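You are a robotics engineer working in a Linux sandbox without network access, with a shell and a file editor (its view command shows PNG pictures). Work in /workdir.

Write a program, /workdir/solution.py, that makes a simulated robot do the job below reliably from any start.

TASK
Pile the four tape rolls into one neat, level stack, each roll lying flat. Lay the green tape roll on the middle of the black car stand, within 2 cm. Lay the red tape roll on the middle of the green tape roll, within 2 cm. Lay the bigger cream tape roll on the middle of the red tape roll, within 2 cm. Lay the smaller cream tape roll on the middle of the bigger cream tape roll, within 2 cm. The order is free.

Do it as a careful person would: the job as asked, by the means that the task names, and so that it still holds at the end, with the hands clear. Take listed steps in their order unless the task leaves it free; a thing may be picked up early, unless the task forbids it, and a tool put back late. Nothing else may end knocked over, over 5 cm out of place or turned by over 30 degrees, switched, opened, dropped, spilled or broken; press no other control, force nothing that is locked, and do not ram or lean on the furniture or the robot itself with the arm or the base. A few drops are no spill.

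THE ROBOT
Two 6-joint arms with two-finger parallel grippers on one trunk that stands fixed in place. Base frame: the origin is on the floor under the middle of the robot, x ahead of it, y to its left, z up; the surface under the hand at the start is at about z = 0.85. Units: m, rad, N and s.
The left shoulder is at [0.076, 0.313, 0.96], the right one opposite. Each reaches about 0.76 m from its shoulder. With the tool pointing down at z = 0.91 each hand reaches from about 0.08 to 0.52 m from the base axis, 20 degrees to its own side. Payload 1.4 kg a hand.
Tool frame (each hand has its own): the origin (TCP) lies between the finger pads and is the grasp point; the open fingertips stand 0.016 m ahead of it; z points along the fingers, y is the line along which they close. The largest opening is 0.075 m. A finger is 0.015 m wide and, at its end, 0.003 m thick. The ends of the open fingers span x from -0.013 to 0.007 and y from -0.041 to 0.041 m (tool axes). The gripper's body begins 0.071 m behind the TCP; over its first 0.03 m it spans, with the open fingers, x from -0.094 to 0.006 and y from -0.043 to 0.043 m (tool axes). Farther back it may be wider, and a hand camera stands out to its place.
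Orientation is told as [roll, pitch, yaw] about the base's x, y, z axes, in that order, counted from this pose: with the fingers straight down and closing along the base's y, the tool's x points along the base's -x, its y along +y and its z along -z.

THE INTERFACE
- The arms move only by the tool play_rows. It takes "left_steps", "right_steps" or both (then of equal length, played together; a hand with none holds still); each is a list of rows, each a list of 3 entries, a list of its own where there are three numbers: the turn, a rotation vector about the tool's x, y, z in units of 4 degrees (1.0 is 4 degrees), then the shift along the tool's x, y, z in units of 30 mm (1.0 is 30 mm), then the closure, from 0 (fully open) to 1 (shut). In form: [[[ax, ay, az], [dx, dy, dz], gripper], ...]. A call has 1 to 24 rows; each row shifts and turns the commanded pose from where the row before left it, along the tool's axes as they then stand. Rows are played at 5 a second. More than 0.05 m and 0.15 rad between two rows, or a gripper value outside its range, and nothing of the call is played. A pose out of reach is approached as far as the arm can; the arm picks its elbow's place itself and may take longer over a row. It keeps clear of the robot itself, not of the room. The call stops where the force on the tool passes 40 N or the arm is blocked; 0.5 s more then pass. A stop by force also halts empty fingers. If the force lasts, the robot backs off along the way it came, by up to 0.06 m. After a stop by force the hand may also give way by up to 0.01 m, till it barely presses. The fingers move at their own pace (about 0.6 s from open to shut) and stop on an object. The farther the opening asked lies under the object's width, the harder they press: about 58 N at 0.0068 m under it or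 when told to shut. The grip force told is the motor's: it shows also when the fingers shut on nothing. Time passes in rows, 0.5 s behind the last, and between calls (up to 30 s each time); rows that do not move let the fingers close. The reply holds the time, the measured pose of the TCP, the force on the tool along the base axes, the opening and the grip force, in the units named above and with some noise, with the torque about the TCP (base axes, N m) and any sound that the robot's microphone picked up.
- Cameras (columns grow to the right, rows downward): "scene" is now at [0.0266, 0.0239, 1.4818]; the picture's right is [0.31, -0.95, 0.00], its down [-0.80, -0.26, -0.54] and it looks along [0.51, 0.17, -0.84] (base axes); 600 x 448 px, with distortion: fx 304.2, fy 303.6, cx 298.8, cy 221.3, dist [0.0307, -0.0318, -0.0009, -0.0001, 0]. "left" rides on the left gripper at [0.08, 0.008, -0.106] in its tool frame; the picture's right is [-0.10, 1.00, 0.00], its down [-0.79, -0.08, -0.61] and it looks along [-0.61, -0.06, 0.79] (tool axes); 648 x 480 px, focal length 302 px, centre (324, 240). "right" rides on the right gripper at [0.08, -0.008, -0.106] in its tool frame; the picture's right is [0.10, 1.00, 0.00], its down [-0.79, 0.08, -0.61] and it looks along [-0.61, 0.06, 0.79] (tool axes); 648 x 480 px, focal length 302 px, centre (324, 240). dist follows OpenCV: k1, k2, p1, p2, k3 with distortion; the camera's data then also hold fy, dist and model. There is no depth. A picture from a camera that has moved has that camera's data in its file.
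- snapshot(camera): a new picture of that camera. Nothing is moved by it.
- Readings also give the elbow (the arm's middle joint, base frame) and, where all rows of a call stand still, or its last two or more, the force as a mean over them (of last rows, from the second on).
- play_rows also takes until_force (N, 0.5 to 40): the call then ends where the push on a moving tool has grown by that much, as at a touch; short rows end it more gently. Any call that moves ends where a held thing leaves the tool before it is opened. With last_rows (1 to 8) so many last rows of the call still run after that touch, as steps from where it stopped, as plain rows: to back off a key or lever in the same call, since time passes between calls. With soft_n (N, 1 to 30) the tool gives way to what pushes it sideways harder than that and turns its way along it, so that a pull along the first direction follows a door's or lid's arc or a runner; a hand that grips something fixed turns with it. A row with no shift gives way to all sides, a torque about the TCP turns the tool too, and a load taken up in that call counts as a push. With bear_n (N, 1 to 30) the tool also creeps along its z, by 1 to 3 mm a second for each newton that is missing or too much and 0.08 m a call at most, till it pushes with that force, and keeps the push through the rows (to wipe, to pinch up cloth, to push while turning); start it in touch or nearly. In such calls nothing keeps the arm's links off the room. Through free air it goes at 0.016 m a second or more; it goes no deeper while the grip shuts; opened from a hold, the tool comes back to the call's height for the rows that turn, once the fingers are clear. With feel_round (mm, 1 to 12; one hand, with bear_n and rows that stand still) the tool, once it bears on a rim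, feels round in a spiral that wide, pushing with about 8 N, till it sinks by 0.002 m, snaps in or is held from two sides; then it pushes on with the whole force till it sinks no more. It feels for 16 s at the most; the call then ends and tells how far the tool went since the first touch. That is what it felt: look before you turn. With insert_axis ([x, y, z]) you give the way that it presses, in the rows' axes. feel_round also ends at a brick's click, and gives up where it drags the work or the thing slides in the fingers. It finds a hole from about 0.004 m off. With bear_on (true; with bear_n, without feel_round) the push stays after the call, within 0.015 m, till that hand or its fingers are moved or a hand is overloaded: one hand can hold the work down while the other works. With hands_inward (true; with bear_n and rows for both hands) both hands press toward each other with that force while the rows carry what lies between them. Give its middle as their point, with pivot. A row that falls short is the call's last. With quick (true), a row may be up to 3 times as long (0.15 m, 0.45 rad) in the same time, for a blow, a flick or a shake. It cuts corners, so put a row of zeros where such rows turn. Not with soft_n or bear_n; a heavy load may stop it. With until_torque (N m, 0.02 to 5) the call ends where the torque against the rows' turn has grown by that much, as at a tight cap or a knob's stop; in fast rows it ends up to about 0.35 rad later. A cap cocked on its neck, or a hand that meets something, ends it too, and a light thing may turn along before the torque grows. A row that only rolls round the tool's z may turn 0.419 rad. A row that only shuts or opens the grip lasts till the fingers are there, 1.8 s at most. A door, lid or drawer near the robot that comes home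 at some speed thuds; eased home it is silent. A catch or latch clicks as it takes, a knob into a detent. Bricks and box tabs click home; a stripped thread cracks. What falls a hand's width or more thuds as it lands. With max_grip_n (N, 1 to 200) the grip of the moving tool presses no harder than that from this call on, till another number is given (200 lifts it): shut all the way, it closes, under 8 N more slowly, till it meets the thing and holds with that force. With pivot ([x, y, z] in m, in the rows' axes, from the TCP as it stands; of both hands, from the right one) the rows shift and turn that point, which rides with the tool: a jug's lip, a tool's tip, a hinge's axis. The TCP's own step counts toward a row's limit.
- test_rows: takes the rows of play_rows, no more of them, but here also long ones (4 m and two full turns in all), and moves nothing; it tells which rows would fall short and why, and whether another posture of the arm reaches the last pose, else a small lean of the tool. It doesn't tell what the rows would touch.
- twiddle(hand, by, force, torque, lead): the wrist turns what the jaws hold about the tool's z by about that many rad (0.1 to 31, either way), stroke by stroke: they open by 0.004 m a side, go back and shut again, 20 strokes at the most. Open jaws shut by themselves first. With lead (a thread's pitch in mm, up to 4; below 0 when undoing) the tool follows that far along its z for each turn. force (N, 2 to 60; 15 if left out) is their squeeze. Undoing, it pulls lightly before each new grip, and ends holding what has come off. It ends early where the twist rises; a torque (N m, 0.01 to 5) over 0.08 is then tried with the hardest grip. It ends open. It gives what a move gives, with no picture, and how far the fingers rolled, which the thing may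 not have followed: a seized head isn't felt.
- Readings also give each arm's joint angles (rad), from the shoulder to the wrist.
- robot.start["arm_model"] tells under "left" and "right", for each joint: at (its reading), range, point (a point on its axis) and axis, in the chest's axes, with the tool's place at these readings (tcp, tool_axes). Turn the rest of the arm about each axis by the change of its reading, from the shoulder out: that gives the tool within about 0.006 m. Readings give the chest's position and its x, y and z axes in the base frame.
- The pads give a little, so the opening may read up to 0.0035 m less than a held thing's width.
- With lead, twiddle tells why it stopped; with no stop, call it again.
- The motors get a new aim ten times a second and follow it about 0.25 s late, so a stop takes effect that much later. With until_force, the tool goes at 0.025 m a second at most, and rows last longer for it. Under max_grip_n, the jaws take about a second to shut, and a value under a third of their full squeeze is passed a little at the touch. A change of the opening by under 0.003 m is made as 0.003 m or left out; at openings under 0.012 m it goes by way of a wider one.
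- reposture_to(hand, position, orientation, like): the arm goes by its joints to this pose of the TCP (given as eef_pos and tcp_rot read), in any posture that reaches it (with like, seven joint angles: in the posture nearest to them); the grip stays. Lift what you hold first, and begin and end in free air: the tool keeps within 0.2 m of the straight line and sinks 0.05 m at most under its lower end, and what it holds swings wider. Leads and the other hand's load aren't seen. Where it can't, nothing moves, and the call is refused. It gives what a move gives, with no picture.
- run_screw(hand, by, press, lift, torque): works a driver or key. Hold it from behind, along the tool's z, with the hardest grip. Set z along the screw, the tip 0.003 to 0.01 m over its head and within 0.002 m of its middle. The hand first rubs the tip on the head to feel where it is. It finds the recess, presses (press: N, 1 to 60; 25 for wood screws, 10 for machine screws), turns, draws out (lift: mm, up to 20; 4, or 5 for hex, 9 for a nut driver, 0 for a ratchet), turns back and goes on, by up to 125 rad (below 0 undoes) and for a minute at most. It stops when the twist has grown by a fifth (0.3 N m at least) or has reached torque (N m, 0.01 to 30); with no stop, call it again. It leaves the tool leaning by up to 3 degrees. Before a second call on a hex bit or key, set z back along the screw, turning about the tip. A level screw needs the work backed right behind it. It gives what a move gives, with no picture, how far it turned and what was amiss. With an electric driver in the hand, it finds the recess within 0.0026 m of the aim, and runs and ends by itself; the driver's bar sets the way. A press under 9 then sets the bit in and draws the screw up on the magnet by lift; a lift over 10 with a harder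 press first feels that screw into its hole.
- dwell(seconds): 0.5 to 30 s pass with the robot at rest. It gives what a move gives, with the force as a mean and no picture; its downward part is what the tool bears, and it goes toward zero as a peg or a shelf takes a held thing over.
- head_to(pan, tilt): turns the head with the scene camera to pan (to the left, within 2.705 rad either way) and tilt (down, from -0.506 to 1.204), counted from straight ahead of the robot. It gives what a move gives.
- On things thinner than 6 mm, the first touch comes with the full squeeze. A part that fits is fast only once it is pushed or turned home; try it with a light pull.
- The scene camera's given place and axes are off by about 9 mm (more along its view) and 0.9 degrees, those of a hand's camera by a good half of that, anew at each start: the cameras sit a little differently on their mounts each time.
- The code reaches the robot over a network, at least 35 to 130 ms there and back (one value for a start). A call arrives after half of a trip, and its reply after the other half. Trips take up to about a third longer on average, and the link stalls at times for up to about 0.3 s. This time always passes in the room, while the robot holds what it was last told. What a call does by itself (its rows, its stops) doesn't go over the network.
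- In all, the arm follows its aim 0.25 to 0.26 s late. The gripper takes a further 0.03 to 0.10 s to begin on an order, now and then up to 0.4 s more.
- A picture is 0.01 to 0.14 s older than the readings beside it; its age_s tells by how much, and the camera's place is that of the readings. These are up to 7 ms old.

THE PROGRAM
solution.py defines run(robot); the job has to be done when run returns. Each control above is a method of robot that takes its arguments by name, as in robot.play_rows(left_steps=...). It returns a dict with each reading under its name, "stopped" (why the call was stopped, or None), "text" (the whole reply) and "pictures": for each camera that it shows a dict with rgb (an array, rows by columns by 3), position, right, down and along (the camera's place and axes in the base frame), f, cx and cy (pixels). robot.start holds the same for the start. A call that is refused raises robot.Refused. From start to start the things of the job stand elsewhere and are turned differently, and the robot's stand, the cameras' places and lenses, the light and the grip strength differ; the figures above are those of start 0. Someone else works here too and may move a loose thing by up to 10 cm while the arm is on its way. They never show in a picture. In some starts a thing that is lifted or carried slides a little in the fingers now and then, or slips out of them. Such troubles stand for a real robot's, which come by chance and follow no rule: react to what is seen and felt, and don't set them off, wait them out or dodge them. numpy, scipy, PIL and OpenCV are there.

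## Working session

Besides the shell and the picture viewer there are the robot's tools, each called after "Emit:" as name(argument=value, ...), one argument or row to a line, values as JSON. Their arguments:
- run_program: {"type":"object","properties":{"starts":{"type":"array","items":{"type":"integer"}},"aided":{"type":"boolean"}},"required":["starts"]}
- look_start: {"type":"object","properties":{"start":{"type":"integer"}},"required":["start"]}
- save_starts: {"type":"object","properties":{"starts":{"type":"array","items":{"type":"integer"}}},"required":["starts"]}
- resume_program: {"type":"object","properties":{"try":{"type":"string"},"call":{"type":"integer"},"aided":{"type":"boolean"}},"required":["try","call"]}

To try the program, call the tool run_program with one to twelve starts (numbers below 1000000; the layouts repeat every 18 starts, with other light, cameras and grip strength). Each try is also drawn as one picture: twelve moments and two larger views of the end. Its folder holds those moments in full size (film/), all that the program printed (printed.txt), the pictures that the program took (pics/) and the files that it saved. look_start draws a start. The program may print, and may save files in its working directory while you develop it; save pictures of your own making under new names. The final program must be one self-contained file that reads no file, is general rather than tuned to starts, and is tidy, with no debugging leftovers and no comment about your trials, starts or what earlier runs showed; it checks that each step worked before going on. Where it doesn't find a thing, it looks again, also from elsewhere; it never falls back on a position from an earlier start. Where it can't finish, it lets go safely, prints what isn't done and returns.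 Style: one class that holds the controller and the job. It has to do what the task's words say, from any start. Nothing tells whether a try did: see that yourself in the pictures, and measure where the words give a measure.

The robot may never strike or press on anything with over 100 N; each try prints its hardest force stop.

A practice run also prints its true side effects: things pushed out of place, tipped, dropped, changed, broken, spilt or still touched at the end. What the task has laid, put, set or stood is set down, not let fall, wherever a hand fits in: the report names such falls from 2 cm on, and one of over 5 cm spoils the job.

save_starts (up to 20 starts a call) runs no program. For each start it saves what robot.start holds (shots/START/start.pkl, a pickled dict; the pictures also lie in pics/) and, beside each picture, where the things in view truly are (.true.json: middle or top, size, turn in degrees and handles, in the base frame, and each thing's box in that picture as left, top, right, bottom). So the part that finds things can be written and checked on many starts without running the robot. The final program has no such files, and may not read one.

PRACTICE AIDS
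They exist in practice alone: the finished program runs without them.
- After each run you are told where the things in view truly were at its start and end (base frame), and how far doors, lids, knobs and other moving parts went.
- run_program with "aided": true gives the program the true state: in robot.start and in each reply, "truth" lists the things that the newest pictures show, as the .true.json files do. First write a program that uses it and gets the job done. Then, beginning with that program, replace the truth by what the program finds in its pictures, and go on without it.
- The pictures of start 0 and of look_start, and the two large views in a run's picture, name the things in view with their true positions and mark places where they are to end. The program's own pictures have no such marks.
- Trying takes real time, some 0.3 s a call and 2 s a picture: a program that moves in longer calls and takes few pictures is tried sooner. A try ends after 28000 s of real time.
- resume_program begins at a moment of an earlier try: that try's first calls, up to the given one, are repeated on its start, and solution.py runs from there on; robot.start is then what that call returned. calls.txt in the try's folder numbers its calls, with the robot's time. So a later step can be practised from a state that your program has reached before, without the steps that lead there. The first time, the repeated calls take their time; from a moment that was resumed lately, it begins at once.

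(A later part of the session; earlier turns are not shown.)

```bash
cd /workdir && cat src/b_motion.py
```

```text
class TapeStacker:
    """Controller and job. A step that fails raises RuntimeError; the job then looks anew.

    A thing is a dict: name, at (a roll's middle, the middle of the stand's top) and pose.
    """

    def __init__(self, robot):
        self.robot = robot
        self.state = robot.start
        self.hands = {side: self.new_hand(side) for side in SIDES}
        self.things = {}
        self.stack = []  # each laid roll's middle, counted from the middle of the stand's top
        self.held = None
        self.scene_shifts = []
        self.lost = set()  # things that a hand didn't find where they were last seen
        self.false_leads = []
        self.bare_spots = np.zeros((0, 3))
        self.tries = dict.fromkeys(ORDER, 0)
        for side in SIDES:
            self.make_view(self.state["pictures"][side], side)

    def new_hand(self, side):
        position, axes = self.read_pose(side)
        picture = self.state["pictures"][side]
        return dict(aim=(position, axes), closure=0.0, lean=np.eye(3), levelled=False, mount_shifts=[],
                    camera_axes=axes.T @ camera_axes(picture),
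                    camera_place=axes.T @ (picture["position"] - position))

    # ------------------------------------------------------------------ moving

    def read_pose(self, side):
        axes = Rotation.from_euler("xyz", self.state[side + "_tcp_rot"]).as_matrix() @ TOOL_DOWN
        return np.array(self.state[side + "_eef_pos"], float), axes

    def pose(self, side):
        """The tool's pose, with its axes corrected by what its camera has shown."""
        position, axes = self.read_pose(side)
        return position, axes @ self.hands[side]["lean"]

    def gap(self, side):
        return self.state[side + "_finger_gap"]

    def play(self, side, aims):
        """Send the arm through a list of aims, one row each."""
        hand, rows = self.hands[side], []
        for (position, axes), (following, following_axes) in zip([hand["aim"]] + aims, aims):
            rows.append([(turn_vector(axes.T @ following_axes) / ROW_TURN).tolist(),
                         (axes.T @ (following - position) / ROW_SHIFT).tolist(), hand["closure"]])
        for first in range(0, len(rows), MAX_ROWS):
            part = slice(first, first + MAX_ROWS)
            self.state = self.robot.play_rows(max_grip_n=GRIP_FORCE, **{side + "_steps": rows[part]})
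            stopped = self.state["stopped"]
            cut_short = stopped or "out of reach" in self.state["text"]
            hand["aim"] = self.read_pose(side) if cut_short else aims[part][-1]
            if stopped:
                self.state = self.robot.dwell(seconds=1.5)
            self.check_hold()
            if stopped:
                raise RuntimeError(f"the {side} arm stopped: {stopped}")
            if cut_short:
                return

    def check_hold(self):
        if self.held and self.gap(self.held["side"]) < 0.4 * ROLLS[self.held["name"]]["height"]:
            name, self.held = self.held["name"], None
            self.things.pop(name, None)
            raise RuntimeError(f"the {name} slipped out of the fingers")

    def move(self, side, *poses, step=0.04):
        """Straight legs through true poses, each eased in and out.

        A nearly straight arm strays from its readings when it bends fast, so it goes slowly there.
        """
        hand, aims = self.hands[side], []
        position, axes = hand["aim"]
        times = np.linspace(0, 1, 101)
        shares = (times * times * (3 - 2 * times))[:, None]
        for goal, goal_axes in poses:
            goal, goal_axes = self.within_reach(side, goal, goal_axes, LEAST_REACH)
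            goal_axes = goal_axes @ hand["lean"].T
            shift, twist = goal - position, turn_vector(axes.T @ goal_axes)
            reach = self.posture(side, position + shares * shift, axes @ turn(shares * twist) @ hand["lean"])[0]
            stretching = np.abs(np.diff(np.maximum(reach, 0.0015) ** -0.5)) / STRETCH_PER_ROW
            moving = 1.5 * max(np.linalg.norm(shift) / step, np.linalg.norm(twist) / 0.13) * np.diff(times)
            rows = np.r_[0.0, np.cumsum(np.maximum(stretching, moving) + 1e-6)]
            for share in np.interp(np.linspace(0, rows[-1], int(rows[-1]) + 2)[1:], rows, shares[:, 0]):
                aims.append((position + share * shift, axes @ turn(share * twist)))
            position, axes = goal, goal_axes
        self.play(side, aims + aims[-1:])

    def nudge(self, side, position, axes, tolerance=0.0015, rounds=3):
        """A short, exact move: the aim of each joint that has to turn leads by its slack."""
        hand = self.hands[side]
        for _ in range(rounds):
            now, now_axes = self.read_pose(side)
            rates = self.joint_rates(side)
            wanted, lead = (np.linalg.solve(rates, np.r_[p - now, turn_vector(a @ now_axes.T)])
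                            for p, a in ((position, axes @ hand["lean"].T), hand["aim"]))
            way = np.sign(wanted) * (np.abs(wanted) > 0.2 * JOINT_SLACK)
            extra = rates @ (way * np.clip(way * lead, JOINT_SLACK, 3 * JOINT_SLACK))
            self.move(side, (position + extra[:3], turn(extra[3:]) @ axes), step=0.008)
            if np.linalg.norm(self.read_pose(side)[0] - position) < tolerance:
                return

    def joint_rates(self, side):
        """How the tool shifts and turns with each of the six joints, one column a joint."""
        position, axes = self.read_pose(side)
        shoulder, elbow, wrist = self.posture(side, *self.pose(side))[2]
        base, centre = ARM_AXIS * [1, SIDES[side], 1], position + axes @ WRIST_POINT
        normal = unit(np.cross(UP, shoulder - base))
        joints = ((base, UP), (shoulder, normal), (elbow, normal), (wrist, normal),
                  (centre, unit(np.cross(normal, centre - wrist))), (centre, axes[:, 2]))
        return np.array([np.r_[np.cross(axis, position - point), axis] for point, axis in joints]).T

    def set_gap(self, side, gap):
        hand = self.hands[side]
        hand["closure"] = float(np.clip(1 - gap / MAX_GAP, 0.0, 1.0))
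        self.play(side, [hand["aim"]] * 4)

    def travel(self, side, goal):
        """Go to a pose, by a raised way where the straight one passes too near to something."""
        start, ways = self.pose(side), []
        things = [thing for name, thing in self.things.items()
                  if not (self.held and name == self.held["name"])]
        for rise in (None, 0.0, 0.03, 0.06, 0.09, 0.12):
            way = [start, goal]
            if rise is not None:
                level = max(start[0][2], goal[0][2]) + rise
                way[1:1] = [self.within_reach(side, np.r_[p[:2], level], axes, 0.01) for p, axes in way]
            shares = np.linspace(0, 1, 20)[:, None]
            positions = np.vstack([a[0] + shares * (b[0] - a[0]) for a, b in zip(way, way[1:])])
            axes = np.vstack([a[1] @ turn(shares * turn_vector(a[1].T @ b[1])) for a, b in zip(way, way[1:])])
            room = self.clearance(side, positions, axes, things, self.gap(side), self.held)
            ways.append((room.min(), way))
            if room.min() >= min(0.035, room[0] - 0.002, room[-1] - 0.002):
                ways = ways[-1:]
                break
        self.move(side, *max(ways, key=lambda entry: entry[0])[1][1:], step=0.03 if self.held else 0.045)

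    def withdraw(self, side, height):
        """Up and clear of whatever is under the fingers."""
        position, axes = self.pose(side)
        self.move(side, self.hover(side, position, axes, min(height, 0.025)),
                  self.hover(side, position, axes, height), step=0.02)

    def park(self, side):
        """Take a hand out of the scene camera's way."""
        goal = (PARK_LOADED if self.held and self.held["side"] == side else PARK) * [1, SIDES[side], 1]
        position = self.pose(side)[0]
        if np.linalg.norm(position - goal) < 0.03:
            return
        low = self.top_near(position) + 0.06 - position[2]
        if low > 0.005:
            self.withdraw(side, low)
        self.travel(side, (goal, tool_axes(self.bearing(side, goal), np.radians(15))))

    def top_near(self, position):
        """The height of what stands around a place."""
        return max([BENCH_Z + 0.02] + [self.top_of(thing) for name, thing in self.things.items()
                                       if apart(thing["at"], position) < 0.1
                                       and not (self.held and name == self.held["name"])])

    @staticmethod
    def top_of(thing):
        return thing["at"][2] + (0.0 if thing["name"] == STAND else ROLLS[thing["name"]]["height"] / 2)

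    # ------------------------------------------------------------------ reach and room

    @staticmethod
    def bearing(side, position):
        offset = position - ARM_AXIS * [1, SIDES[side], 1]
        return np.arctan2(offset[..., 1], offset[..., 0])

    def posture(self, side, position, axes):
        """Spare reach (m), spare joint travel (rad), and the shoulder, elbow and wrist."""
        base, axes = ARM_AXIS * [1, SIDES[side], 1], axes @ self.hands[side]["lean"].T
        centre = position + axes @ WRIST_POINT
        outward = unit((centre - base) * [1, 1, 0])
        normal, pointing = np.cross(UP, outward), axes[..., 2]
        link = unit(pointing - normal * (pointing * normal).sum(-1, keepdims=True))
        shoulder, wrist = base + SHOULDER_OUT * outward, centre - WRIST_LINK * link
        out, up = ((wrist - shoulder) * outward).sum(-1), (wrist - shoulder)[..., 2]
        span = np.hypot(out, up)
        bend = np.arccos(np.clip((span ** 2 - UPPER_ARM ** 2 - FOREARM ** 2) / (2 * UPPER_ARM * FOREARM), -1, 1))
        lift = np.arctan2(out, up) - np.arctan2(FOREARM * np.sin(bend), UPPER_ARM + FOREARM * np.cos(bend))
        elbow = shoulder + UPPER_ARM * (outward * np.sin(lift)[..., None] + UP * np.cos(lift)[..., None])
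        pitch = np.pi - np.arctan2((link * outward).sum(-1), -link[..., 2]) - lift - bend - FOREARM_BEND
        roll = np.arccos(np.clip((axes[..., 0] * np.cross(normal, link)).sum(-1), -1, 1))
        travel = np.min([WRIST_PITCH_LIMIT - np.abs(pitch), WRIST_ROLL_LIMIT - roll,
                         ELBOW_LIMIT - bend - FOREARM_BEND], axis=0)
        return UPPER_ARM + FOREARM - span, travel, (shoulder, elbow, wrist)

    def within_reach(self, side, position, axes, margin):
        """The pose, drawn toward the shoulder and leant outward as far as the arm needs it."""
        for _ in range(60):
            reach, travel, _ = self.posture(side, position, axes)
            bearing = self.bearing(side, position)
            if reach < margin:
                inward = -np.array([np.cos(bearing), np.sin(bearing), 0.0])
                position = position + inward * (margin - reach + 2e-4)
            elif travel < 5 * (margin - LEAST_REACH) + 0.005:
                axes = turn(0.015 * np.array([np.sin(bearing), -np.cos(bearing), 0.0])) @ axes
            else:
                break
        return position, axes

    def hover(self, side, position, axes, height):
        return self.within_reach(side, position + height * UP, axes, min(LEAST_REACH + 0.1 * max(height, 0.0), 0.012))

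    def lookout(self, side, position, axes):
        """A pose above and short of a goal, from which the hand's camera sees all round it."""
        position = position + HOVER * UP - SET_BACK * unit(axes[:, 2] * [1, 1, 0])
        return self.within_reach(side, position, axes, 0.018)

    def clearance(self, side, position, axes, things, gap=None, held=None):
        """Least distance of hand and arm from the things; with a gap, of the fingers too."""
        balls = [HAND_BALLS]
        if gap is not None:
            balls += [[[0.0, sign * (gap / 2 + 0.002), 0.009, 0.008],
                       [-0.008, sign * (gap / 2 + 0.006), -0.022, 0.015]] for sign in (-1, 1)]
        if held:
            roll, angles = ROLLS[held["name"]], np.arange(8) * np.pi / 4
            rim = np.c_[np.cos(angles), np.sin(angles), 0 * angles] @ held["pose"].T
            size = roll["height"] / 2
            balls.append(np.c_[held["at"] + rim * (roll["radius"] - 0.7 * size), np.full(8, size)])
        balls = np.vstack(balls)
        shoulder, elbow, wrist = self.posture(side, position, axes)[2]
        links = [a + t * (b - a) for a, b in ((shoulder, elbow), (elbow, wrist)) for t in (0.4, 0.6, 0.8, 1)]
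        centres = np.concatenate([position[..., None, :] + balls[:, :3] @ np.swapaxes(axes, -1, -2),
                                  np.stack(links, -2)], -2)
        radii = np.r_[balls[:, 3], np.full(len(links), 0.038)]
        room = centres[..., 0, 2] - radii[0] - BENCH_Z + 0.007
        for thing in things:
            offset = centres[..., :2] - thing["at"][:2]
            if thing["name"] == STAND:
                beyond = np.abs(offset @ thing["pose"][:2, :2]) - STAND_PLATES[1][:2]
                level = np.linalg.norm(np.maximum(beyond, 0.0), axis=-1)
            else:
                level = np.maximum(np.linalg.norm(offset, axis=-1) - ROLLS[thing["name"]]["radius"], 0.0)
            above = np.maximum(centres[..., 2] - self.top_of(thing), 0.0)
            room = np.minimum(room, (np.hypot(level, above) - radii).min(-1))
        return room

    # ------------------------------------------------------------------ planning

    @staticmethod
    def opening(name):
        return min(MAX_GAP, 2 * ROLLS[name]["radius"] + 0.026)

    @staticmethod
    def grip_point(name, middle, axes):
        """Where the TCP is when the pads hold a roll, with their tips above its lower face."""
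        height = ROLLS[name]["height"]
        position = middle - axes @ PAD_POINT
        position[..., 2] = middle[..., 2] - height / 2 + 0.001 + 0.19 * height - (axes @ FINGER_TIP)[..., 2]
        return position

    def pose_costs(self, side, name, middles, tilts=TILTS):
        """For each middle and tilt: the cost of handling the roll there, and the best heading."""
        middles = middles[:, None, None]
        headings = self.bearing(side, middles) + SWINGS + 0 * tilts[:, None]
        axes = tool_axes(headings, tilts[:, None])
        position = self.grip_point(name, middles, axes)
        reach, travel, _ = self.posture(side, position, axes)
        others = [thing for other, thing in self.things.items() if other != name]
        beside = [thing for thing in others if self.top_of(thing) > middles[..., 2].min()]
        drawn_back = position + 0.025 * (UP - unit(axes[..., 2] * [1, 1, 0]))
        room = np.min([self.clearance(side, position, axes, others),
                       self.clearance(side, drawn_back, axes, others),
                       self.clearance(side, position, axes, beside, self.opening(name)) + 0.005], axis=0)
        cost = (np.abs(SWINGS) + 5 * ramp(-reach, -0.035, 0.0) ** 2 + 2 * ramp(-travel, -0.15, 0.0)
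                + 4 * ramp(-room, -0.035, 0.0) ** 2
                + 1500 * (np.maximum(0.006 - reach, 0) + np.maximum(0.008 - room, 0) + np.maximum(-0.1 * travel, 0)))
        best = cost.argmin(-1)[..., None]
        return np.take_along_axis(cost, best, -1)[..., 0], np.take_along_axis(headings, best, -1)[..., 0]

    def seat(self, name, support):
        """The middle of a roll that lies centred on a support."""
        return np.r_[support["at"][:2], self.top_of(support) + ROLLS[name]["height"] / 2]

    def free_spots(self, name):
        """Bare places on the bench where a roll can be put down to be taken anew."""
        spots = self.bare_spots + UP * ROLLS[name]["height"] / 2
        for other, thing in self.things.items():
            if other != name:
                size = 0.08 if other == STAND else ROLLS[other]["radius"]
                far = np.linalg.norm((spots - thing["at"])[:, :2], axis=1)
                spots = spots[far > size + ROLLS[name]["radius"] + 0.03]
        return spots

    def onward_costs(self, name, spots):
        """The cost of taking a roll from each spot straight to the stack."""
        goal = self.seat(name, self.support_of(name))[None]
        return np.min([self.pose_costs(side, name, spots)[0] + self.pose_costs(side, name, goal)[0]
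                       + self.tilt_costs(TILTS) for side in SIDES], axis=(0, 2))

    @staticmethod
    def tilt_costs(tilts):
        return 2.0 * (tilts / TILTS[-1]) ** 3

    def plan_pick(self, name, sides):
        """The hand and its axes for a grasp, with an eye to where the roll has to go."""
        middle = self.things[name]["at"][None].copy()
        if middle[0, 2] < BENCH_Z + STAND_HEIGHT - 0.01:
            middle[0, 2] = BENCH_Z + ROLLS[name]["height"] / 2
        goal = self.seat(name, self.support_of(name))[None]
        spots = self.free_spots(name)
        onward = self.onward_costs(name, spots)[:, None] + 4.0 if len(spots) else None
        plans = []
        for side in sides:
            cost, headings = self.pose_costs(side, name, middle)
            after = self.pose_costs(side, name, goal)[0][0]
            if len(spots):
                after = np.minimum(after, (self.pose_costs(side, name, spots)[0] + onward).min(0))
            total = cost[0] + after + self.tilt_costs(TILTS)
            best = total.argmin()
            plans.append((total[best], side, tool_axes(headings[0, best], TILTS[best])))
        return min(plans, key=lambda plan: plan[0])[1:]

    def plan_place(self, side, name, aside):
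        """Where the held roll goes (None for the stack, or a spot) and the tool's heading there."""
        tilt = np.array([np.arctan2(-self.held["pose"][0, 2], -self.held["pose"][2, 2])])
        cost, headings = self.pose_costs(side, name, self.seat(name, self.support_of(name))[None], tilt)
        spots = self.free_spots(name)
        if (aside or cost[0, 0] > 6.0) and len(spots):
            spot_costs, spot_headings = self.pose_costs(side, name, spots, tilt)
            total = spot_costs[:, 0] + self.onward_costs(name, spots) + 4.0
            if aside or total.min() < cost[0, 0]:
                return spots[total.argmin()], spot_headings[total.argmin(), 0]
        return None, headings[0, 0]

    def support_of(self, name):
        return self.things[([STAND] + ORDER)[ORDER.index(name)]]
```

```bash
cd /workdir && cat src/c_vision.py
```

```text
    # ------------------------------------------------------------------ pictures

    def make_view(self, picture, side=None):
        """A picture with its camera and the colour maps that the searches use."""
        image = cv2.GaussianBlur(picture["rgb"].astype(np.float32), (0, 0), 0.7)
        pixels = image[::4, ::4].reshape(-1, 3)
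        ranked = pixels[np.argsort(pixels.sum(1))]
        white = ranked[int(0.7 * len(ranked)):int(0.9 * len(ranked))].mean(0)
        image = image / np.maximum(white, 1.0)
        red, green, blue = np.moveaxis(image + 0.03, -1, 0)
        view = dict(
            side=side, image=image, light=image.mean(-1),
            green=ramp(1 - np.maximum(red, blue) / green, 0.08, 0.25),
            red=ramp(1 - np.maximum(green, blue) / red, 0.35, 0.55),
            cream=1 - 2 * blue / (red + green),
            position=np.array(picture["position"], float),
            axes=camera_axes(picture),
            focal=np.array([picture["f"], picture.get("fy", picture["f"])]),
            centre=np.array([picture["cx"], picture["cy"]]), dist=picture.get("dist"),
            covered=np.zeros(image.shape[:2], np.float32))
        if side:
            hand = self.hands[side]
            view["read_tool"] = view["axes"] @ hand["camera_axes"].T
            view["tcp"] = view["position"] - view["read_tool"] @ hand["camera_place"]
            view["gap"] = self.gap(side)
            self.seat_camera(view)
            self.measure_mount(view)
            self.mask_gripper(view)
        return view

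    def seat_camera(self, view):
        """Place a hand's camera by what is known of its mount and of the wrist's error."""
        hand = self.hands[view["side"]]
        shift = np.median(hand["mount_shifts"], axis=0) if hand["mount_shifts"] else 0.0
        view["tool"] = view["read_tool"] @ hand["lean"]
        view["position"] = view["tcp"] + view["tool"] @ (hand["camera_place"] + shift)
        view["axes"] = view["tool"] @ hand["camera_axes"]

    @staticmethod
    def project(view, points):
        local = (points - view["position"]) @ view["axes"]
        xy = local[..., :2] / np.maximum(local[..., 2:], 1e-3)
        if view["dist"] is not None:
            k1, k2, p1, p2, k3 = view["dist"]
            x, y = xy[..., 0], xy[..., 1]
            r2 = np.minimum(x * x + y * y, 2.0)
            radial = 1 + r2 * (k1 + r2 * (k2 + r2 * k3))
            xy = np.stack([x * radial + 2 * p1 * x * y + p2 * (r2 + 2 * x * x),
                           y * radial + 2 * p2 * x * y + p1 * (r2 + 2 * y * y)], -1)
        return xy * view["focal"] + view["centre"]

    @staticmethod
    def sample(image, pixels, outside=None):
        """Values of an image at pixels given in an array of shape (rows, columns, 2)."""
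        border = cv2.BORDER_REPLICATE if outside is None else cv2.BORDER_CONSTANT
        pixels = np.clip(pixels, -1e4, 1e4).astype(np.float32)
        return cv2.remap(image, pixels, None, cv2.INTER_LINEAR, borderMode=border,
                         borderValue=outside or 0.0)

    def on_hand(self, view, points):
        return self.project(view, view["tcp"] + points @ view["tool"].T)

    def measure_mount(self, view):
        """Find from the fingertips in the picture how the camera sits on its mount."""
        if view["gap"] < 0.04 or self.held:
            return
        hand = self.hands[view["side"]]
        tips = (FINGER_TIP + [0, view["gap"] / 2, 0]) * [[1, -1, 1], [1, 1, 1]]
        seen = [self.find_fingertip(view, pixel) for pixel in self.on_hand(view, tips)]
        if any(pixel is None for pixel in seen):
            return
        rays = unit(np.c_[(np.array(seen) - view["centre"]) / view["focal"], [1, 1]]
                    @ hand["camera_axes"].T)
        across = np.vstack([np.eye(3) - np.outer(ray, ray) for ray in rays])
        wanted = np.r_[across[:3] @ tips[0], across[3:] @ tips[1]]
        place = np.linalg.lstsq(across, wanted, rcond=None)[0]
        shift = place - hand["camera_place"]
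        if np.linalg.norm(across @ place - wanted) < 0.0015 and np.linalg.norm(shift) < 0.02:
            hand["mount_shifts"].append(shift)
            self.seat_camera(view)

    @staticmethod
    def find_fingertip(view, pixel):
        """The top of the dark wedge near a pixel, or None where its background is dark."""
        zoom, half = 4, 40
        left, top = np.round(pixel).astype(int) - half
        patch = view["light"][max(top, 0):top + 2 * half, max(left, 0):left + 2 * half]
        if patch.shape != (2 * half, 2 * half):
            return None
        patch = cv2.resize(patch, None, fx=zoom, fy=zoom, interpolation=cv2.INTER_LINEAR)
        dark, bright = np.percentile(patch[-40:], 10), np.median(patch[:40])
        if dark > 0.6 * bright:
            return None
        labels = cv2.connectedComponents((patch < (dark + bright) / 2).astype(np.uint8))[1]
        lowest = labels[-1][labels[-1] > 0]
        if not len(lowest):
            return None
        wedge = labels == np.bincount(lowest).argmax()
        widths = wedge.sum(1) / zoom
        row = int(np.argmax(widths >= 2))
        if not 2 * zoom < row < len(wedge) - 14 * zoom:
            return None
        if widths[row + 3 * zoom] > 11 or not 7 < widths[row + 12 * zoom] < 21:
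            return None
        column = np.nonzero(wedge[row + zoom])[0].mean()
        return np.array([left + (column + 0.5) / zoom - 0.5, top + row / zoom - 0.5])

    def mask_gripper(self, view):
        view["fingers"] = np.zeros_like(view["covered"])
        for sign in (-1, 1):
            hull = (FINGER_HULL + [0, view["gap"] / 2, 0]) * [1, sign, 1]
            self.paint(view["fingers"], self.on_hand(view, hull), 4)
        rail = self.on_hand(view, RAIL_EDGE)
        self.paint(view["covered"], np.vstack([rail, rail + [0, 300]]), 4)

    @staticmethod
    def paint(mask, pixels, margin):
        hull = cv2.convexHull(np.round(np.clip(pixels, -1e4, 1e4)).astype(np.int32))
        cv2.fillConvexPoly(mask, hull, 1.0)
        cv2.polylines(mask, [hull], True, 1.0, 2 * margin)

    def behind(self, view, things):
        """The same view with everything masked that these rolls cover."""
        view = dict(view, covered=view["covered"].copy())
        for thing in things:
            self.paint(view["covered"], self.project(view, self.outline(view, thing)[0]),
                       3 if view["side"] else 1)
        return view

    def visible(self, view, points, pixels):
        hidden = self.sample(view["covered"], pixels, 1.0) > 0.5
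        if view["side"]:
            beside = np.abs((points - view["tcp"]) @ view["tool"][:, 1]) > view["gap"] / 2 + 0.003
            hidden |= beside & (self.sample(view["fingers"], pixels) > 0.5)
        return ~hidden

    # ------------------------------------------------------------------ coarse search

    def probe(self, view, key, points):
        """Map values at points of shape (guesses, samples, 3); NaN where they are hidden."""
        pixels = self.project(view, points)
        return np.where(self.visible(view, points, pixels), self.sample(view[key], pixels), np.nan)

    @staticmethod
    def average(values, otherwise):
        """Mean of each row's visible values; rows with few of them lean toward a default."""
        count = np.isfinite(values).sum(1)
        missing = np.maximum(0.35 * values.shape[1] - count, 0.0)
        return (np.nansum(values, 1) + missing * otherwise) / (count + missing)

    def roll_scores(self, view, name, middles, on_bench):
        """How well a roll lying flat at each of these middles explains the picture (0 to 1)."""
        roll = ROLLS[name]
        radius, core, top = roll["radius"], roll["core"], roll["height"] / 2
        toward = unit((view["position"] - middles) * [1, 1, 0])[:, None]
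        across = np.cross(UP, toward)

        def ring(size, height, angles):
            return middles[:, None] + height * UP + size * (
                toward * np.cos(angles)[:, None] + across * np.sin(angles)[:, None])

        full, near = np.linspace(0, 2 * np.pi, 12, endpoint=False), np.linspace(-1.2, 1.2, 7)
        face = ring((radius + core) / 2, top, full)
        wall = np.hstack([ring(radius, 0.5 * top, near), ring(radius, -0.5 * top, near)])
        outside = np.hstack([ring(radius + 0.006, -top, near), ring(radius + 0.006, top, near + np.pi),
                             ring(radius + 0.006, 0.0, np.array([-1.5, 1.5]))])
        clear = 1.0
        if on_bench:
            clear = ramp(self.average(ramp(self.probe(view, "light", outside), 0.4, 0.65), 1.0), 0.3, 0.75)
        if roll["tint"] != "cream":
            tint = roll["tint"]
            taped = self.average(self.probe(view, tint, np.hstack([face, wall])), 0.0)
            bare = np.hstack([ring(0.7 * core, top, full), outside])
            return clear * (taped - self.average(self.probe(view, tint, bare), 0.3))
        disc = np.hstack([ring(0.65 * core, top, full), ring(0.0, top, full[:3])])
        face_light, disc_light = self.probe(view, "light", face), self.probe(view, "light", disc)
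        bright, dark = self.average(face_light, 0.0), self.average(disc_light, 1.0)
        uneven = (self.average(np.abs(face_light - bright[:, None]), 0.2)
                  + self.average(np.abs(disc_light - dark[:, None]), 0.2))
        contrast = (bright - dark - uneven) / np.maximum(bright, 0.6)
        yellow = self.average(ramp(self.probe(view, "cream", wall), 0.0, 0.07), 0.5)
        lit = ramp(self.average(self.probe(view, "light", wall), 0.6), 0.25, 0.45)
        body = np.hstack([face, disc, wall])
        tinted = self.average(self.probe(view, "green", body) + self.probe(view, "red", body), 0.0)
        plain = 1 - ramp(tinted, 0.0, 0.05 if on_bench else 0.25)
        return clear * contrast / 0.6 * lit * (0.6 + 0.4 * yellow) * plain

    def stand_scores(self, view, middles, yaw):
        """How well the stand, with its top's middle at each of these places, fits (0 to 1)."""
        pose = turn(UP * yaw)
        inside, outside = [], []
        for plate, facing in zip(STAND_PLATES, (-1, 1)):
            rim, normals = self.plate_rim(plate, 4)
            normals = normals @ pose.T
            rim = middles[:, None] + rim @ pose.T + UP * (plate[4] - STAND_HEIGHT)
            free = facing * ((view["position"] - rim) * normals).sum(-1) > 0
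            shown = True
            if self.stack:
                offset = (rim - middles[:, None]) * [1, 1, 0]
                away = unit((middles - view["position"]) * [1, 1, 0])[:, None]
                shown = (offset * away).sum(-1) < 0.7 * np.linalg.norm(offset, axis=-1)
            inside.append(np.where(shown, self.probe(view, "light", rim - 0.006 * normals), np.nan))
            outside.append(np.where(shown & free, self.probe(view, "light", rim + 0.009 * normals), np.nan))
        inside, outside = np.hstack(inside), np.hstack(outside)
        bench = self.average(np.where(outside > 0.6, outside, np.nan), 0.8)[:, None]
        return (self.average(ramp(outside / bench, 0.55, 0.8), 0.3)
                - self.average(ramp(inside / bench, 0.6, 0.85), 1.0))

    def search(self, view, name, places, on_bench):
        """Up to four likely, distinct places for a thing, as things with a score."""
        places = np.vstack([part[self.promising(view, name, part)]
                            for part in np.array_split(places, len(places) // 20000 + 1)])
        if not len(places):
            return []
        parts = np.array_split(places, len(places) // 5000 + 1)
        yaws = np.arange(18) * np.pi / 18 if name == STAND else np.zeros(1)
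        scores = np.array([np.concatenate([self.stand_scores(view, part, yaw) if name == STAND
                                           else self.roll_scores(view, name, part, on_bench)
                                           for part in parts]) for yaw in yaws])
        yaws, scores, found = yaws[scores.argmax(0)], scores.max(0), []
        while len(found) < 4 and scores.max() > (0.4 if name == STAND else self.least_score(view, name)):
            best = scores.argmax()
            found.append(dict(name=name, at=places[best], pose=turn(UP * yaws[best]), score=scores[best]))
            scores[np.linalg.norm(places - places[best], axis=1) < 0.02] = 0.0
        return found

    @staticmethod
    def least_score(view, name):
        """The small roll's core is only a few blurred pixels in the scene camera."""
        return 0.18 if name == ORDER[-1] and not view["side"] else 0.3

    def promising(self, view, name, places):
        """A quick test that rules out most places: some of the thing's colour has to be there."""
        cross = np.array([[1, 0, 0], [0, 1, 0], [-1, 0, 0], [0, -1, 0]])
        if name == STAND:
            light = self.probe(view, "light", places[:, None] + 0.034 * cross)
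            return ((light > 0.75).sum(1) < 3) & (light < 0.75).any(1)
        roll = ROLLS[name]
        face = places[:, None] + UP * roll["height"] / 2
        if roll["tint"] == "cream":
            return (self.probe(view, "light", face + 0.4 * roll["core"] * cross) < 0.82).any(1)
        return (self.probe(view, roll["tint"], face + 0.026 * cross) > 0.4).any(1)

    # ------------------------------------------------------------------ edge fit

    @staticmethod
    def plate_rim(plate, count):
        """Points along a rounded plate's rim and their outward normals, in its own axes."""
        length, width, corner = plate[:3]
        points, normals = [], []
        for quarter in range(4):
            out, along = turn(UP * quarter * np.pi / 2).T[:2]
            depth, half = (length, width) if quarter % 2 == 0 else (width, length)
            points += [out * depth + along * (half - corner) * t for t in np.linspace(-1, 1, count)]
            normals += [out] * count + [unit(out + along)]
            points.append(out * (depth - corner) + along * (half - corner) + normals[-1] * corner)
        return np.array(points), np.array(normals)

    def outline(self, view, thing):
        """A thing's edges as this camera sees them.

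        Gives points, the edge's direction at each, a direction out of the shape, and a sign:
        1 where the picture must get brighter outward, -1 darker, 0 where it may do either.
        """
        eye = (view["position"] - thing["at"]) @ thing["pose"]
        parts = self.stand_edges(eye) if thing["name"] == STAND else self.roll_edges(thing["name"], eye)
        points, outward = (np.vstack([part[i] for part in parts]) for i in (0, 1))
        along = np.vstack([np.broadcast_to(part[2], part[0].shape) for part in parts])
        signs = np.concatenate([np.full(len(part[0]), part[3]) for part in parts])
        shape = thing["pose"].T @ thing.get("squash", np.eye(3))
        return thing["at"] + points @ shape, along @ shape, outward @ shape, signs

    @staticmethod
    def roll_edges(name, eye):
        roll = ROLLS[name]
        radius, top = roll["radius"], UP * roll["height"] / 2 * (1 if eye[2] >= 0 else -1)
        bearing = np.arctan2(eye[1], eye[0])
        grazing = np.arccos(min(1.0, radius / max(np.hypot(eye[0], eye[1]), 1e-6)))
        angles = (np.arange(48) - 23.5) * np.pi / 24
        out = np.c_[np.cos(bearing + angles), np.sin(bearing + angles), 0 * angles]
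        along, near = np.cross(UP, out), np.abs(angles) < grazing
        face_seen = abs(eye[2]) - abs(top[2]) > 0.05 * np.linalg.norm(eye)
        rim = near | face_seen
        parts = [(out[rim] * radius + top, out[rim], along[rim], 0),
                 (out[near] * radius - top, out[near], along[near], 0)]
        for angle in (bearing - grazing, bearing + grazing) if grazing > 0.3 else ():
            flank = np.tile([np.cos(angle), np.sin(angle), 0.0], (7, 1))
            parts.append((flank * radius + np.linspace(-0.7, 0.7, 7)[:, None] * top, flank, UP, 0))
        if face_seen and roll["hole"]:
            parts += [(out * roll["core"] + top, out, along, -1), (out * roll["hole"] + top, out, along, 1)]
        elif face_seen:
            parts.append((out * roll["core"] + top, out, along, 1))
        return parts

    def stand_edges(self, eye):
        parts = []
        for plate, other in zip(STAND_PLATES, STAND_PLATES[::-1]):
            rim, normals = self.plate_rim(plate, 14)
            facing = ((eye - rim) * normals).sum(1) > 0
            rim = rim + UP * (np.where(facing, plate[3], plate[4])[:, None] - STAND_HEIGHT)
            # An edge that is seen against the other plate, or hidden by it, doesn't show.
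            shows = np.ones(len(rim), bool)
            for level in other[3:]:
                share = (level - STAND_HEIGHT - eye[2]) / (rim[:, 2:] - eye[2])
                shows &= (np.abs(eye + share * (rim - eye))[:, :2] > np.add(other[:2], 0.003)).any(1)
            parts.append((rim[shows], normals[shows], np.cross(UP, normals[shows]), 1))
        return parts

    def find_edges(self, view, pixels, normals, signs, reach):
        """Offset (px) and strength of the likeliest edge along each normal."""
        steps = np.arange(-reach - 1.0, reach + 1.01, 0.5)
        colours = self.sample(view["image"], pixels[:, None] + steps[:, None] * normals[:, None])
        change = colours[:, 2:] - colours[:, :-2]
        brighter = change.mean(-1)
        strength = np.sqrt(brighter ** 2 + 3 * ((change - brighter[..., None]) ** 2).mean(-1))
        strength *= brighter * signs[:, None] >= 0
        before, here, after = strength[:, :-2], strength[:, 1:-1], strength[:, 2:]
        steps = steps[2:-2]
        peaks = np.where((here >= before) & (here > after), here, 0.0)
        chosen = np.arange(len(pixels)), np.argmax(np.sqrt(peaks) * np.exp(-(steps / reach) ** 2), 1)
        bend = np.minimum(before - 2 * here + after, -1e-9)[chosen]
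        return steps[chosen[1]] + np.clip(0.25 * (before - after)[chosen] / bend, -0.5, 0.5), peaks[chosen]

    def fit(self, view, start, spread, tilt_spread, reaches=REACHES):
        """Fit a thing's pose to the picture's edges, held near its start by the two spreads.

        The result's support is the share of its visible edges that the picture confirms.
        """
        thing = dict(start, support=0.0, shown=0.0)
        yaw_spread = 0.3 if thing["name"] == STAND else 1e-3
        stiffness = 1 / np.r_[np.broadcast_to(spread, 3), tilt_spread, tilt_spread, yaw_spread] ** 2
        for reach in reaches:
            points, along, outward, signs = self.outline(view, thing)
            if not len(points):
                break
            pixels = self.project(view, points)
            normals = unit(self.project(view, points + 1e-4 * along) - pixels)[:, ::-1] * [1, -1]

            def motion(direction):
                return ((self.project(view, points + 1e-4 * direction) - pixels) * normals).sum(1) / 1e-4

            normals *= np.where(motion(outward) < 0, -1, 1)[:, None]
            shown = self.visible(view, points[None], pixels[None])[0]
            tube = signs < 0
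            offsets, strengths = self.find_edges(view, pixels, normals, np.maximum(signs, 0), reach)
            if tube.any():
                inner = self.find_edges(self.tinted(view, thing), pixels[tube], normals[tube],
                                        -signs[tube], reach)
                offsets[tube], strengths[tube] = inner
            weights = shown * ramp(strengths, 0.008, 0.05) / (1 + (offsets / (0.25 * reach)) ** 2)
            slopes = np.array([motion(axis) for axis in np.eye(3)]
                              + [motion(np.cross(axis, points - thing["at"])) for axis in np.eye(3)]).T
            strayed = np.r_[thing["at"] - start["at"], turn_vector(thing["pose"] @ start["pose"].T)]
            step = np.linalg.solve(slopes.T @ (slopes * weights[:, None]) + np.diag(stiffness),
                                   slopes.T @ (weights * offsets) - stiffness * strayed)
            confirmed = shown & (np.abs(offsets) < 1.0) & (strengths > 0.015)
            thing.update(at=thing["at"] + step[:3], pose=squared_up(turn(step[3:]) @ thing["pose"]),
                         support=confirmed.sum() / max(shown.sum(), 20), shown=shown.mean())
        return thing

    @staticmethod
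    def tinted(view, thing):
        """The view with the roll's tint in place of its colours."""
        return dict(image=cv2.merge([0.3 * view[ROLLS[thing["name"]]["tint"]]] * 3))
```

```bash
cd /workdir && cat src/d_job.py
```

```text
    # ------------------------------------------------------------------ finding things

    def look(self, camera):
        picture = self.robot.snapshot(camera=camera)["pictures"][camera]
        return self.make_view(picture, camera if camera in SIDES else None)

    def matches(self, view, name, places, on_bench=False):
        """The thing fitted to the picture at each of the places that explain it well."""
        found = []
        for start in self.search(view, name, places, on_bench):
            if view["side"] and name == STAND:
                thing = self.fit(view, start, 0.012, 0.04, (16, 13, 10, 8) + REACHES)
            elif view["side"]:
                thing = self.fit(view, start, 0.012, 0.05)
            elif name == STAND:
                thing = self.fit(self.behind(view, self.stacked_on(start)), start, [0.01, 0.01, 0.001], 0.002)
            else:
                thing = self.fit(view, start, [0.01, 0.01, 0.0005], 0.002, (3, 2.5, 2, 2))
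            merit = thing["score"] + thing["support"]
            if thing["support"] > 0.55 and thing["shown"] > 0.2 and merit > 0.93:
                found.append(dict(thing, merit=merit, rough=not view["side"]))
        return found

    def stacked_on(self, stand):
        return [dict(name=name, at=stand["at"] + offset, pose=np.eye(3), rough=True)
                for name, offset in zip(ORDER, self.stack)]

    @staticmethod
    def best(found):
        return max(found, key=lambda thing: thing["merit"], default=None)

    def find_near(self, view, name, middle, reach):
        """Find a thing around where it is expected. A hand's camera also judges its height."""
        heights = around(0.016, 0.008) if view["side"] else [0.0]
        offsets = around(reach, self.search_step(name))
        return self.best(self.matches(view, name, middle + grid(offsets, offsets, heights)))

    @staticmethod
    def search_step(name):
        return 0.007 if name == STAND else 0.002 if ROLLS[name]["tint"] == "cream" else 0.004

    def find_anywhere(self, view, name, layers=0, others=()):
        """Find a thing on the bench, the stand or a layer of the stack, but not where the hands missed it."""
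        step = self.search_step(name)
        height = STAND_HEIGHT if name == STAND else ROLLS[name]["height"] / 2
        places = grid(np.arange(*WORK_AREA[0], step), np.arange(*WORK_AREA[1], step), [BENCH_Z + height])
        places = places[(places[:, 0] < FARTHEST_STAND) | (name != STAND)]
        found = self.matches(self.behind(view, [self.things[other] for other in others]), name, places, True)
        if name != STAND:
            stand, (length, width) = self.things[STAND], STAND_PLATES[0][:2]
            places = [stand["at"] + grid(around(length, step), around(width, step), [height]) @ stand["pose"].T]
            if layers:
                top = self.things[ORDER[layers - 1]]
                places.append(self.seat(name, top) + grid(around(0.024, step), around(0.024, step), [0.0]))
            found += self.matches(view, name, np.vstack(places))
        for thing in found:
            thing["doubts"] = sum(other == name and np.linalg.norm(at - thing["at"]) < 0.02
                                  for other, at in self.false_leads)
            thing["merit"] -= 0.4 * thing["doubts"]
        return self.best([dict(thing, rough=True) for thing in found if thing["doubts"] < 2])

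    def missing(self, seen):
        """What the next step needs and hasn't been seen, or None."""
        height = len(self.stack)
        needed = [STAND] + ORDER[max(height - 1, 0):height + (not self.held)]
        return next((name for name in needed if name not in seen), None)

    def survey(self):
        """Look over the bench with the hands out of the way, till the next step's things are found."""
        for side in SIDES:
            self.park(side)
        seen = set()
        for pan, tilt in HEAD_VIEWS:
            if np.abs(np.subtract(self.state["head pan, tilt"], (pan, tilt))).max() > 0.03:
                self.robot.head_to(pan=pan, tilt=tilt)
                self.state = self.robot.dwell(seconds=0.5)
            view = self.look("scene")
            if self.scene_shifts:
                view["position"] = view["position"] + np.median(self.scene_shifts, axis=0)
            self.bare_spots = self.find_bare_spots(view)
            seen |= self.read_scene(view)
            self.lost -= seen
            if not self.missing(seen):
                return
        # What is hidden from the head is sought by a hand, first where it was last seen.
        seen |= set(self.things) - self.lost
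        if self.stack and self.missing(seen) == ORDER[len(self.stack) - 1]:
            self.unstack()
            seen.update(ORDER[:len(self.stack)])
        while self.missing(seen):
            seen.add(self.search_with_hands(self.missing(seen)))
            seen.update(ORDER[:len(self.stack)])

    def unstack(self):
        self.stack.pop()
        print(f"The {ORDER[len(self.stack)]} is no longer seen in its place.")

    def read_scene(self, view):
        """Bring the things' places and the stack's height up to date; gives the names seen."""
        stand = self.find_anywhere(view, STAND)
        if not stand:
            return set()
        self.things.update({thing["name"]: thing for thing in [stand] + self.stacked_on(stand)})
        seen = {STAND}
        while self.stack:
            top = self.things[ORDER[len(self.stack) - 1]]
            if self.in_place(view, top):
                seen.update(ORDER[:len(self.stack)])
                break
            if not self.find_anywhere(view, top["name"], len(self.stack) - 1, [STAND] + ORDER[:len(self.stack)]):
                break
            self.unstack()
        for name in ORDER[len(self.stack):]:
            if self.held and name == self.held["name"]:
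                continue
            thing = self.find_anywhere(view, name, len(self.stack), seen.union(ORDER[:len(self.stack)]))
            if thing:
                self.things[name] = thing
                seen.add(name)
        return seen

    def in_place(self, view, top):
        """Whether the stack's top roll is seen where it was laid, or the next one lies on it."""
        thing = self.find_near(view, top["name"], top["at"], 0.012)
        if thing:
            return apart(thing["at"], top["at"]) < 0.013
        return not self.held and any(self.find_near(view, name, self.seat(name, top), 0.024)
                                     for name in ORDER[len(self.stack):][:1])

    def find_bare_spots(self, view):
        spots = grid(np.arange(0.33, 0.58, 0.03), around(0.36, 0.03), [BENCH_Z])
        patch = grid(around(0.048, 0.008), around(0.048, 0.008), [0.0])
        light = np.nan_to_num(self.probe(view, "light", spots[:, None] + patch))
        return spots[light.min(1) > 0.6]

    def search_with_hands(self, name):
        """Look from above with the hands' cameras for what the scene camera doesn't show."""
        for side in SIDES:
            for spot in () if self.held and self.held["side"] == side else SEARCH_SPOTS:
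                position = np.multiply(spot, [1, SIDES[side], 1])
                axes = tool_axes(self.bearing(side, position), np.radians(20))
                self.travel(side, self.within_reach(side, position, axes, 0.02))
                thing = self.find_anywhere(self.look(side), name, len(self.stack))
                if thing:
                    self.things[name] = thing
                    self.lost.discard(name)
                    self.park(side)
                    return name
            self.park(side)
        self.false_leads.clear()
        raise RuntimeError(f"the {name} is not to be seen")

    def sight(self, view, name, reach=None, level=True):
        """Measure a known thing with a hand's camera.

        With a reach it is searched for; without, it has just been measured from nearby.
        """
        known = self.things[name]
        thing = None if reach else self.fit(view, known, 0.004, 0.012)
        if not thing or thing["support"] < 0.6:
            thing = self.find_near(view, name, known["at"], reach or 0.02)
        if not thing:
            self.lost.add(name)
            if known.get("rough"):
                self.false_leads.append((name, known["at"]))
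            raise RuntimeError(f"the {name} is not where it was")
        if level:
            self.level_by(view, thing)
        if known.get("rough") and apart(thing["at"], known["at"]) < 0.035:
            self.learn_scene_shift((thing["at"] - known["at"]) * [1, 1, 0])
        self.things[name] = dict(thing, rough=False)
        return self.things[name]

    def level_by(self, view, thing):
        """Learn the wrist's error from a thing that lies flat, as its axis shows what is up."""
        hand = self.hands[view["side"]]
        if slant(thing) < np.radians(5.0 if hand["levelled"] else 9.0):
            upright = turn_between(thing["pose"][:, 2], UP)
            hand.update(lean=squared_up(view["read_tool"].T @ upright @ view["tool"]), levelled=True)
            self.seat_camera(view)
            thing.update(at=view["tcp"] + upright @ (thing["at"] - view["tcp"]), pose=upright @ thing["pose"])

    def learn_scene_shift(self, miss):
        """Move the scene camera, and all that only it has seen, toward what a hand saw."""
        before = np.median(self.scene_shifts, axis=0) if self.scene_shifts else np.zeros(3)
        self.scene_shifts.append(before + miss)
        for thing in self.things.values():
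            if thing.get("rough"):
                thing["at"] = thing["at"] + np.median(self.scene_shifts, axis=0) - before

    def sight_held(self, view):
        """Measure how the roll sits in the fingers; gives it as a thing in the base frame."""
        held, tcp, tool = self.held, view["tcp"], view["tool"]
        squeezed = max(1 - (view["gap"] + PAD_GIVE) / (2 * ROLLS[held["name"]]["radius"]), 0.0)
        start = dict(name=held["name"], at=tcp + tool @ held["at"], pose=tool @ held["pose"],
                     squash=np.eye(3) - squeezed * np.outer(tool[:, 1], tool[:, 1]))
        thing = self.fit(view, start, 0.003, 0.04)
        if thing["support"] < 0.75:
            starts = [dict(start, at=start["at"] + tool @ [x, 0.0, z], pose=turn(tool[:, 1] * angle) @ start["pose"])
                      for x, z, angle in grid(around(0.006, 0.006), [-0.004, 0.0, 0.005, 0.01], around(0.25, 0.25))]
            slid = max((self.fit(view, guess, 0.005, 0.1) for guess in starts), key=lambda fitted: fitted["support"])
            if slid["support"] > thing["support"] + 0.08:
                thing = slid
        if thing["support"] < 0.5:
            raise RuntimeError(f"the {held['name']} can't be made out in the fingers")
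        held.update(at=tool.T @ (thing["at"] - tcp), pose=tool.T @ thing["pose"])
        return thing

    # ------------------------------------------------------------------ taking a roll

    def pick(self, name):
        """Take a roll; gives False where it lay too far and was only drawn nearer."""
        side, axes = self.plan_pick(name, SIDES)
        self.set_gap(side, self.opening(name))

        def goal(standoff):
            return self.hover(side, self.grip_point(name, self.things[name]["at"], axes), axes, standoff)

        def too_far():
            position = self.grip_point(name, self.things[name]["at"], axes)
            return self.posture(side, position, axes)[0] < LEAST_REACH + 0.001

        for _ in range(3):
            expected = self.things[name]["at"]
            self.travel(side, self.lookout(side, *goal(0.0)))
            thing = self.sight(self.look(side), name, 0.045)
            axes = self.plan_pick(name, [side])[1]
            if apart(thing["at"], expected) < 0.025:
                break
        height = ROLLS[name]["height"]
        if not too_far():
            self.travel(side, goal(height + 0.03))
        for standoff, tolerance in ((height + 0.006, 0.003), (0.0, 0.0025)):
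            for _ in range(4):
                if too_far() and standoff:
                    axes = self.plan_pick(name, [side])[1]
                if too_far():
                    self.drag_nearer(side, name)
                    return False
                self.nudge(side, *goal(standoff))
                view = self.look(side)
                thing = self.sight(view, name)
                if np.linalg.norm(goal(standoff)[0] - view["tcp"]) < tolerance:
                    break
        if np.linalg.norm(view["tcp"] - self.grip_point(name, thing["at"], axes)) > 0.008:
            raise RuntimeError(f"the fingers don't get round the {name}")
        self.set_gap(side, 0.0)
        if abs(self.gap(side) - 2 * ROLLS[name]["radius"] + 0.002) > 0.006:
            self.set_gap(side, self.opening(name))
            raise RuntimeError(f"the grasp missed the {name}")
        tool = view["tool"]
        self.held = dict(side=side, name=name, troubles=0, pose=tool.T @ thing["pose"],
                         at=tool.T @ (thing["at"] - view["tcp"]) * [1, 0, 1])
        self.withdraw(side, 0.04)
        self.sight_held(self.look(side))
        return True

    def drag_nearer(self, side, name):
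        """Slide a roll toward the arm under the shut fingertips, which reach farther than a grasp."""
        if self.pose(side)[0][2] < self.top_of(self.things[name]) + 0.04:
            self.withdraw(side, 0.045)
        self.set_gap(side, 0.0)
        bearing = self.bearing(side, self.things[name]["at"])
        others = [thing for other, thing in self.things.items() if other != name]

        def goal(axes, standoff):
            corner = min((axes @ (FINGER_TIP * [1, sign, 1]) for sign in (-1, 1)), key=lambda point: point[2])
            face = np.r_[self.things[name]["at"][:2], self.top_of(self.things[name])]
            return self.hover(side, face - corner, axes, standoff)

        axes = max((tool_axes(bearing, DRAG_TILT) @ turn(UP * sign * DRAG_ROLL) for sign in (-1, 1)),
                   key=lambda axes: min(self.clearance(side, *goal(axes, 0.02), others), 0.05))
        self.travel(side, self.lookout(side, *goal(axes, -0.015)))
        self.sight(self.look(side), name, 0.03)
        self.move(side, goal(axes, 0.03), step=0.02)
        for standoff in (0.018, 0.008, 0.008):
            self.nudge(side, *goal(axes, standoff))
            self.sight(self.look(side), name)
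        position, axes = goal(axes, -0.005)
        inward = -np.array([np.cos(bearing), np.sin(bearing), 0.0])
        self.nudge(side, position, axes, rounds=1)
        for share in (0.25, 0.5, 0.75, 1.0):
            self.nudge(side, position + share * DRAG_WAY * inward, axes, rounds=1)
        self.withdraw(side, 0.05)

    # ------------------------------------------------------------------ laying it down

    def carrying_pose(self, middle, heading):
        """The tool's pose that holds the roll level with its middle at a place."""
        normal = self.held["pose"][:, 2]
        axes = tool_axes(heading, np.arctan2(-normal[0], -normal[2]))
        axes = turn_between(axes @ normal, UP) @ axes
        return middle - axes @ self.held["at"], axes

    def place(self, aside=False):
        """Lay the held roll on the stack, or on the bench if it has to be taken anew."""
        side, name = self.held["side"], self.held["name"]
        spot, heading = self.plan_place(side, name, aside)
        if spot is None:
            self.lay_on_stack(side, name, heading)
        else:
            self.travel(side, self.hover(side, *self.carrying_pose(spot, heading), 0.05))
            self.lower_to_touch(side, *self.carrying_pose(spot + 0.02 * UP, heading))
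            self.let_go()

    def lay_on_stack(self, side, name, heading):
        below = self.support_of(name)["name"]

        def goal(standoff):
            return self.hover(side, *self.carrying_pose(self.seat(name, self.things[below]), heading), standoff)

        def measure(reach=None):
            view = self.look(side)
            roll = self.sight_held(view)
            self.sight(self.behind(view, [roll]), below, reach)
            return view["tcp"]

        for _ in range(3):
            expected = self.things[below]["at"]
            self.travel(side, self.lookout(side, *goal(0.0)))
            measure(0.045)
            if apart(self.things[below]["at"], expected) < 0.025:
                break
        self.move(side, goal(0.045), step=0.02)
        for standoff, tolerance in ((0.022, 0.004), (0.007, 0.0015)):
            for _ in range(4):
                self.nudge(side, *goal(standoff))
                tcp = measure()
                if apart(goal(standoff)[0], tcp) < tolerance:
                    break
        if apart(tcp, self.carrying_pose(self.seat(name, self.things[below]), heading)[0]) > 0.008:
            raise RuntimeError(f"the {side} arm doesn't bring the {name} over the stack")
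        for _ in range(4):
            start, aimed = tcp[2], self.hands[side]["aim"][0][2]
            self.nudge(side, *goal(-0.001), rounds=1)
            tcp = measure()
            above = tcp[2] - goal(0.0)[0][2]
            if above < 0.002 or above < 0.006 and start - tcp[2] < 0.001:
                break
        if above > 0.008:
            raise RuntimeError(f"the {name} doesn't get down onto the {below}")
        self.ease_off(side, aimed - self.hands[side]["aim"][0][2] - (start - tcp[2]))
        self.let_go()
        self.check_laid(side, name)

    def lower_to_touch(self, side, position, axes):
        """From a pose, go down in short steps till the hand no longer follows."""
        self.move(side, (position, axes), step=0.015)
        heights = []
        for depth in np.arange(1, 18) * 0.003:
            self.move(side, (position - depth * UP, axes), step=0.015)
            heights.append(self.read_pose(side)[0][2])
            if len(heights) > 3 and heights[-3] - heights[-1] < 0.0015:
                break
        self.ease_off(side, 0.005)

    def ease_off(self, side, depth):
        """Take back the part of a descent that the hand didn't follow, so that it stops pressing."""
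        position, axes = self.hands[side]["aim"]
        if depth > 0.002:
            self.play(side, [(position + depth * UP, axes)] * 2)

    def let_go(self):
        side, name = self.held["side"], self.held["name"]
        position, axes = self.pose(side)
        self.things[name] = dict(name=name, at=position + axes @ self.held["at"], pose=np.eye(3))
        self.held = None
        self.set_gap(side, self.opening(name))
        self.withdraw(side, ROLLS[name]["height"] + 0.025)

    def check_laid(self, side, name):
        """Count the roll as stacked if the hand's camera shows it flat and centred."""
        self.tries[name] += 1
        view = self.look(side)
        roll = self.sight(view, name, 0.016)
        support = self.sight(self.behind(view, [roll]), self.support_of(name)["name"], level=False)
        miss = roll["at"] - self.seat(name, support)
        if slant(roll) > np.radians(5.0) or abs(miss[2]) > 0.005:
            raise RuntimeError(f"the {name} does not lie flat on the {support['name']}")
        if apart(miss, 0.0) > (0.01 if self.tries[name] == 1 else 0.015):
            raise RuntimeError(f"the {name} lies {1000 * apart(miss, 0.0):.0f} mm off its place")
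        base = self.stack[-1] + UP * ROLLS[support["name"]]["height"] / 2 if self.stack else 0.0
        self.stack.append(base + np.r_[miss[:2], ROLLS[name]["height"] / 2])
        print(f"The {name} lies on the {support['name']}, {1000 * apart(miss, 0.0):.0f} mm off its middle.")

    # ------------------------------------------------------------------ the job

    def work_round(self):
        """Look over the bench and move the next roll; gives True once the stack is complete."""
        self.survey()
        if len(self.stack) == len(ORDER):
            return True
        if self.held or self.pick(ORDER[len(self.stack)]):
            self.place(aside=self.held["troubles"] > 1 or self.held["name"] != ORDER[len(self.stack)])
        return False

    def give_up(self):
        """Set down what is held, take the hands away and tell what is left."""
        for _ in range(3):
            try:
                if self.held:
                    self.place(aside=True)
                for side in SIDES:
                    self.park(side)
                break
            except (RuntimeError, self.robot.Refused) as trouble:
                print(f"Trouble while clearing away: {trouble}.")
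        left = ORDER[len(self.stack):]
        print(f"Not done: laying the {', the '.join(left)}." if left else "Not done: the last look at the stack.")

    def do_job(self):
        for _ in range(MAX_ROUNDS):
            try:
                if self.work_round():
                    print("The four rolls are stacked on the car stand.")
                    return
            except (RuntimeError, self.robot.Refused) as trouble:
                print(f"Looking again: {trouble}.")
                if self.held:
                    self.held["troubles"] += 1
        self.give_up()


def run(robot):
    TapeStacker(robot).do_job()
```

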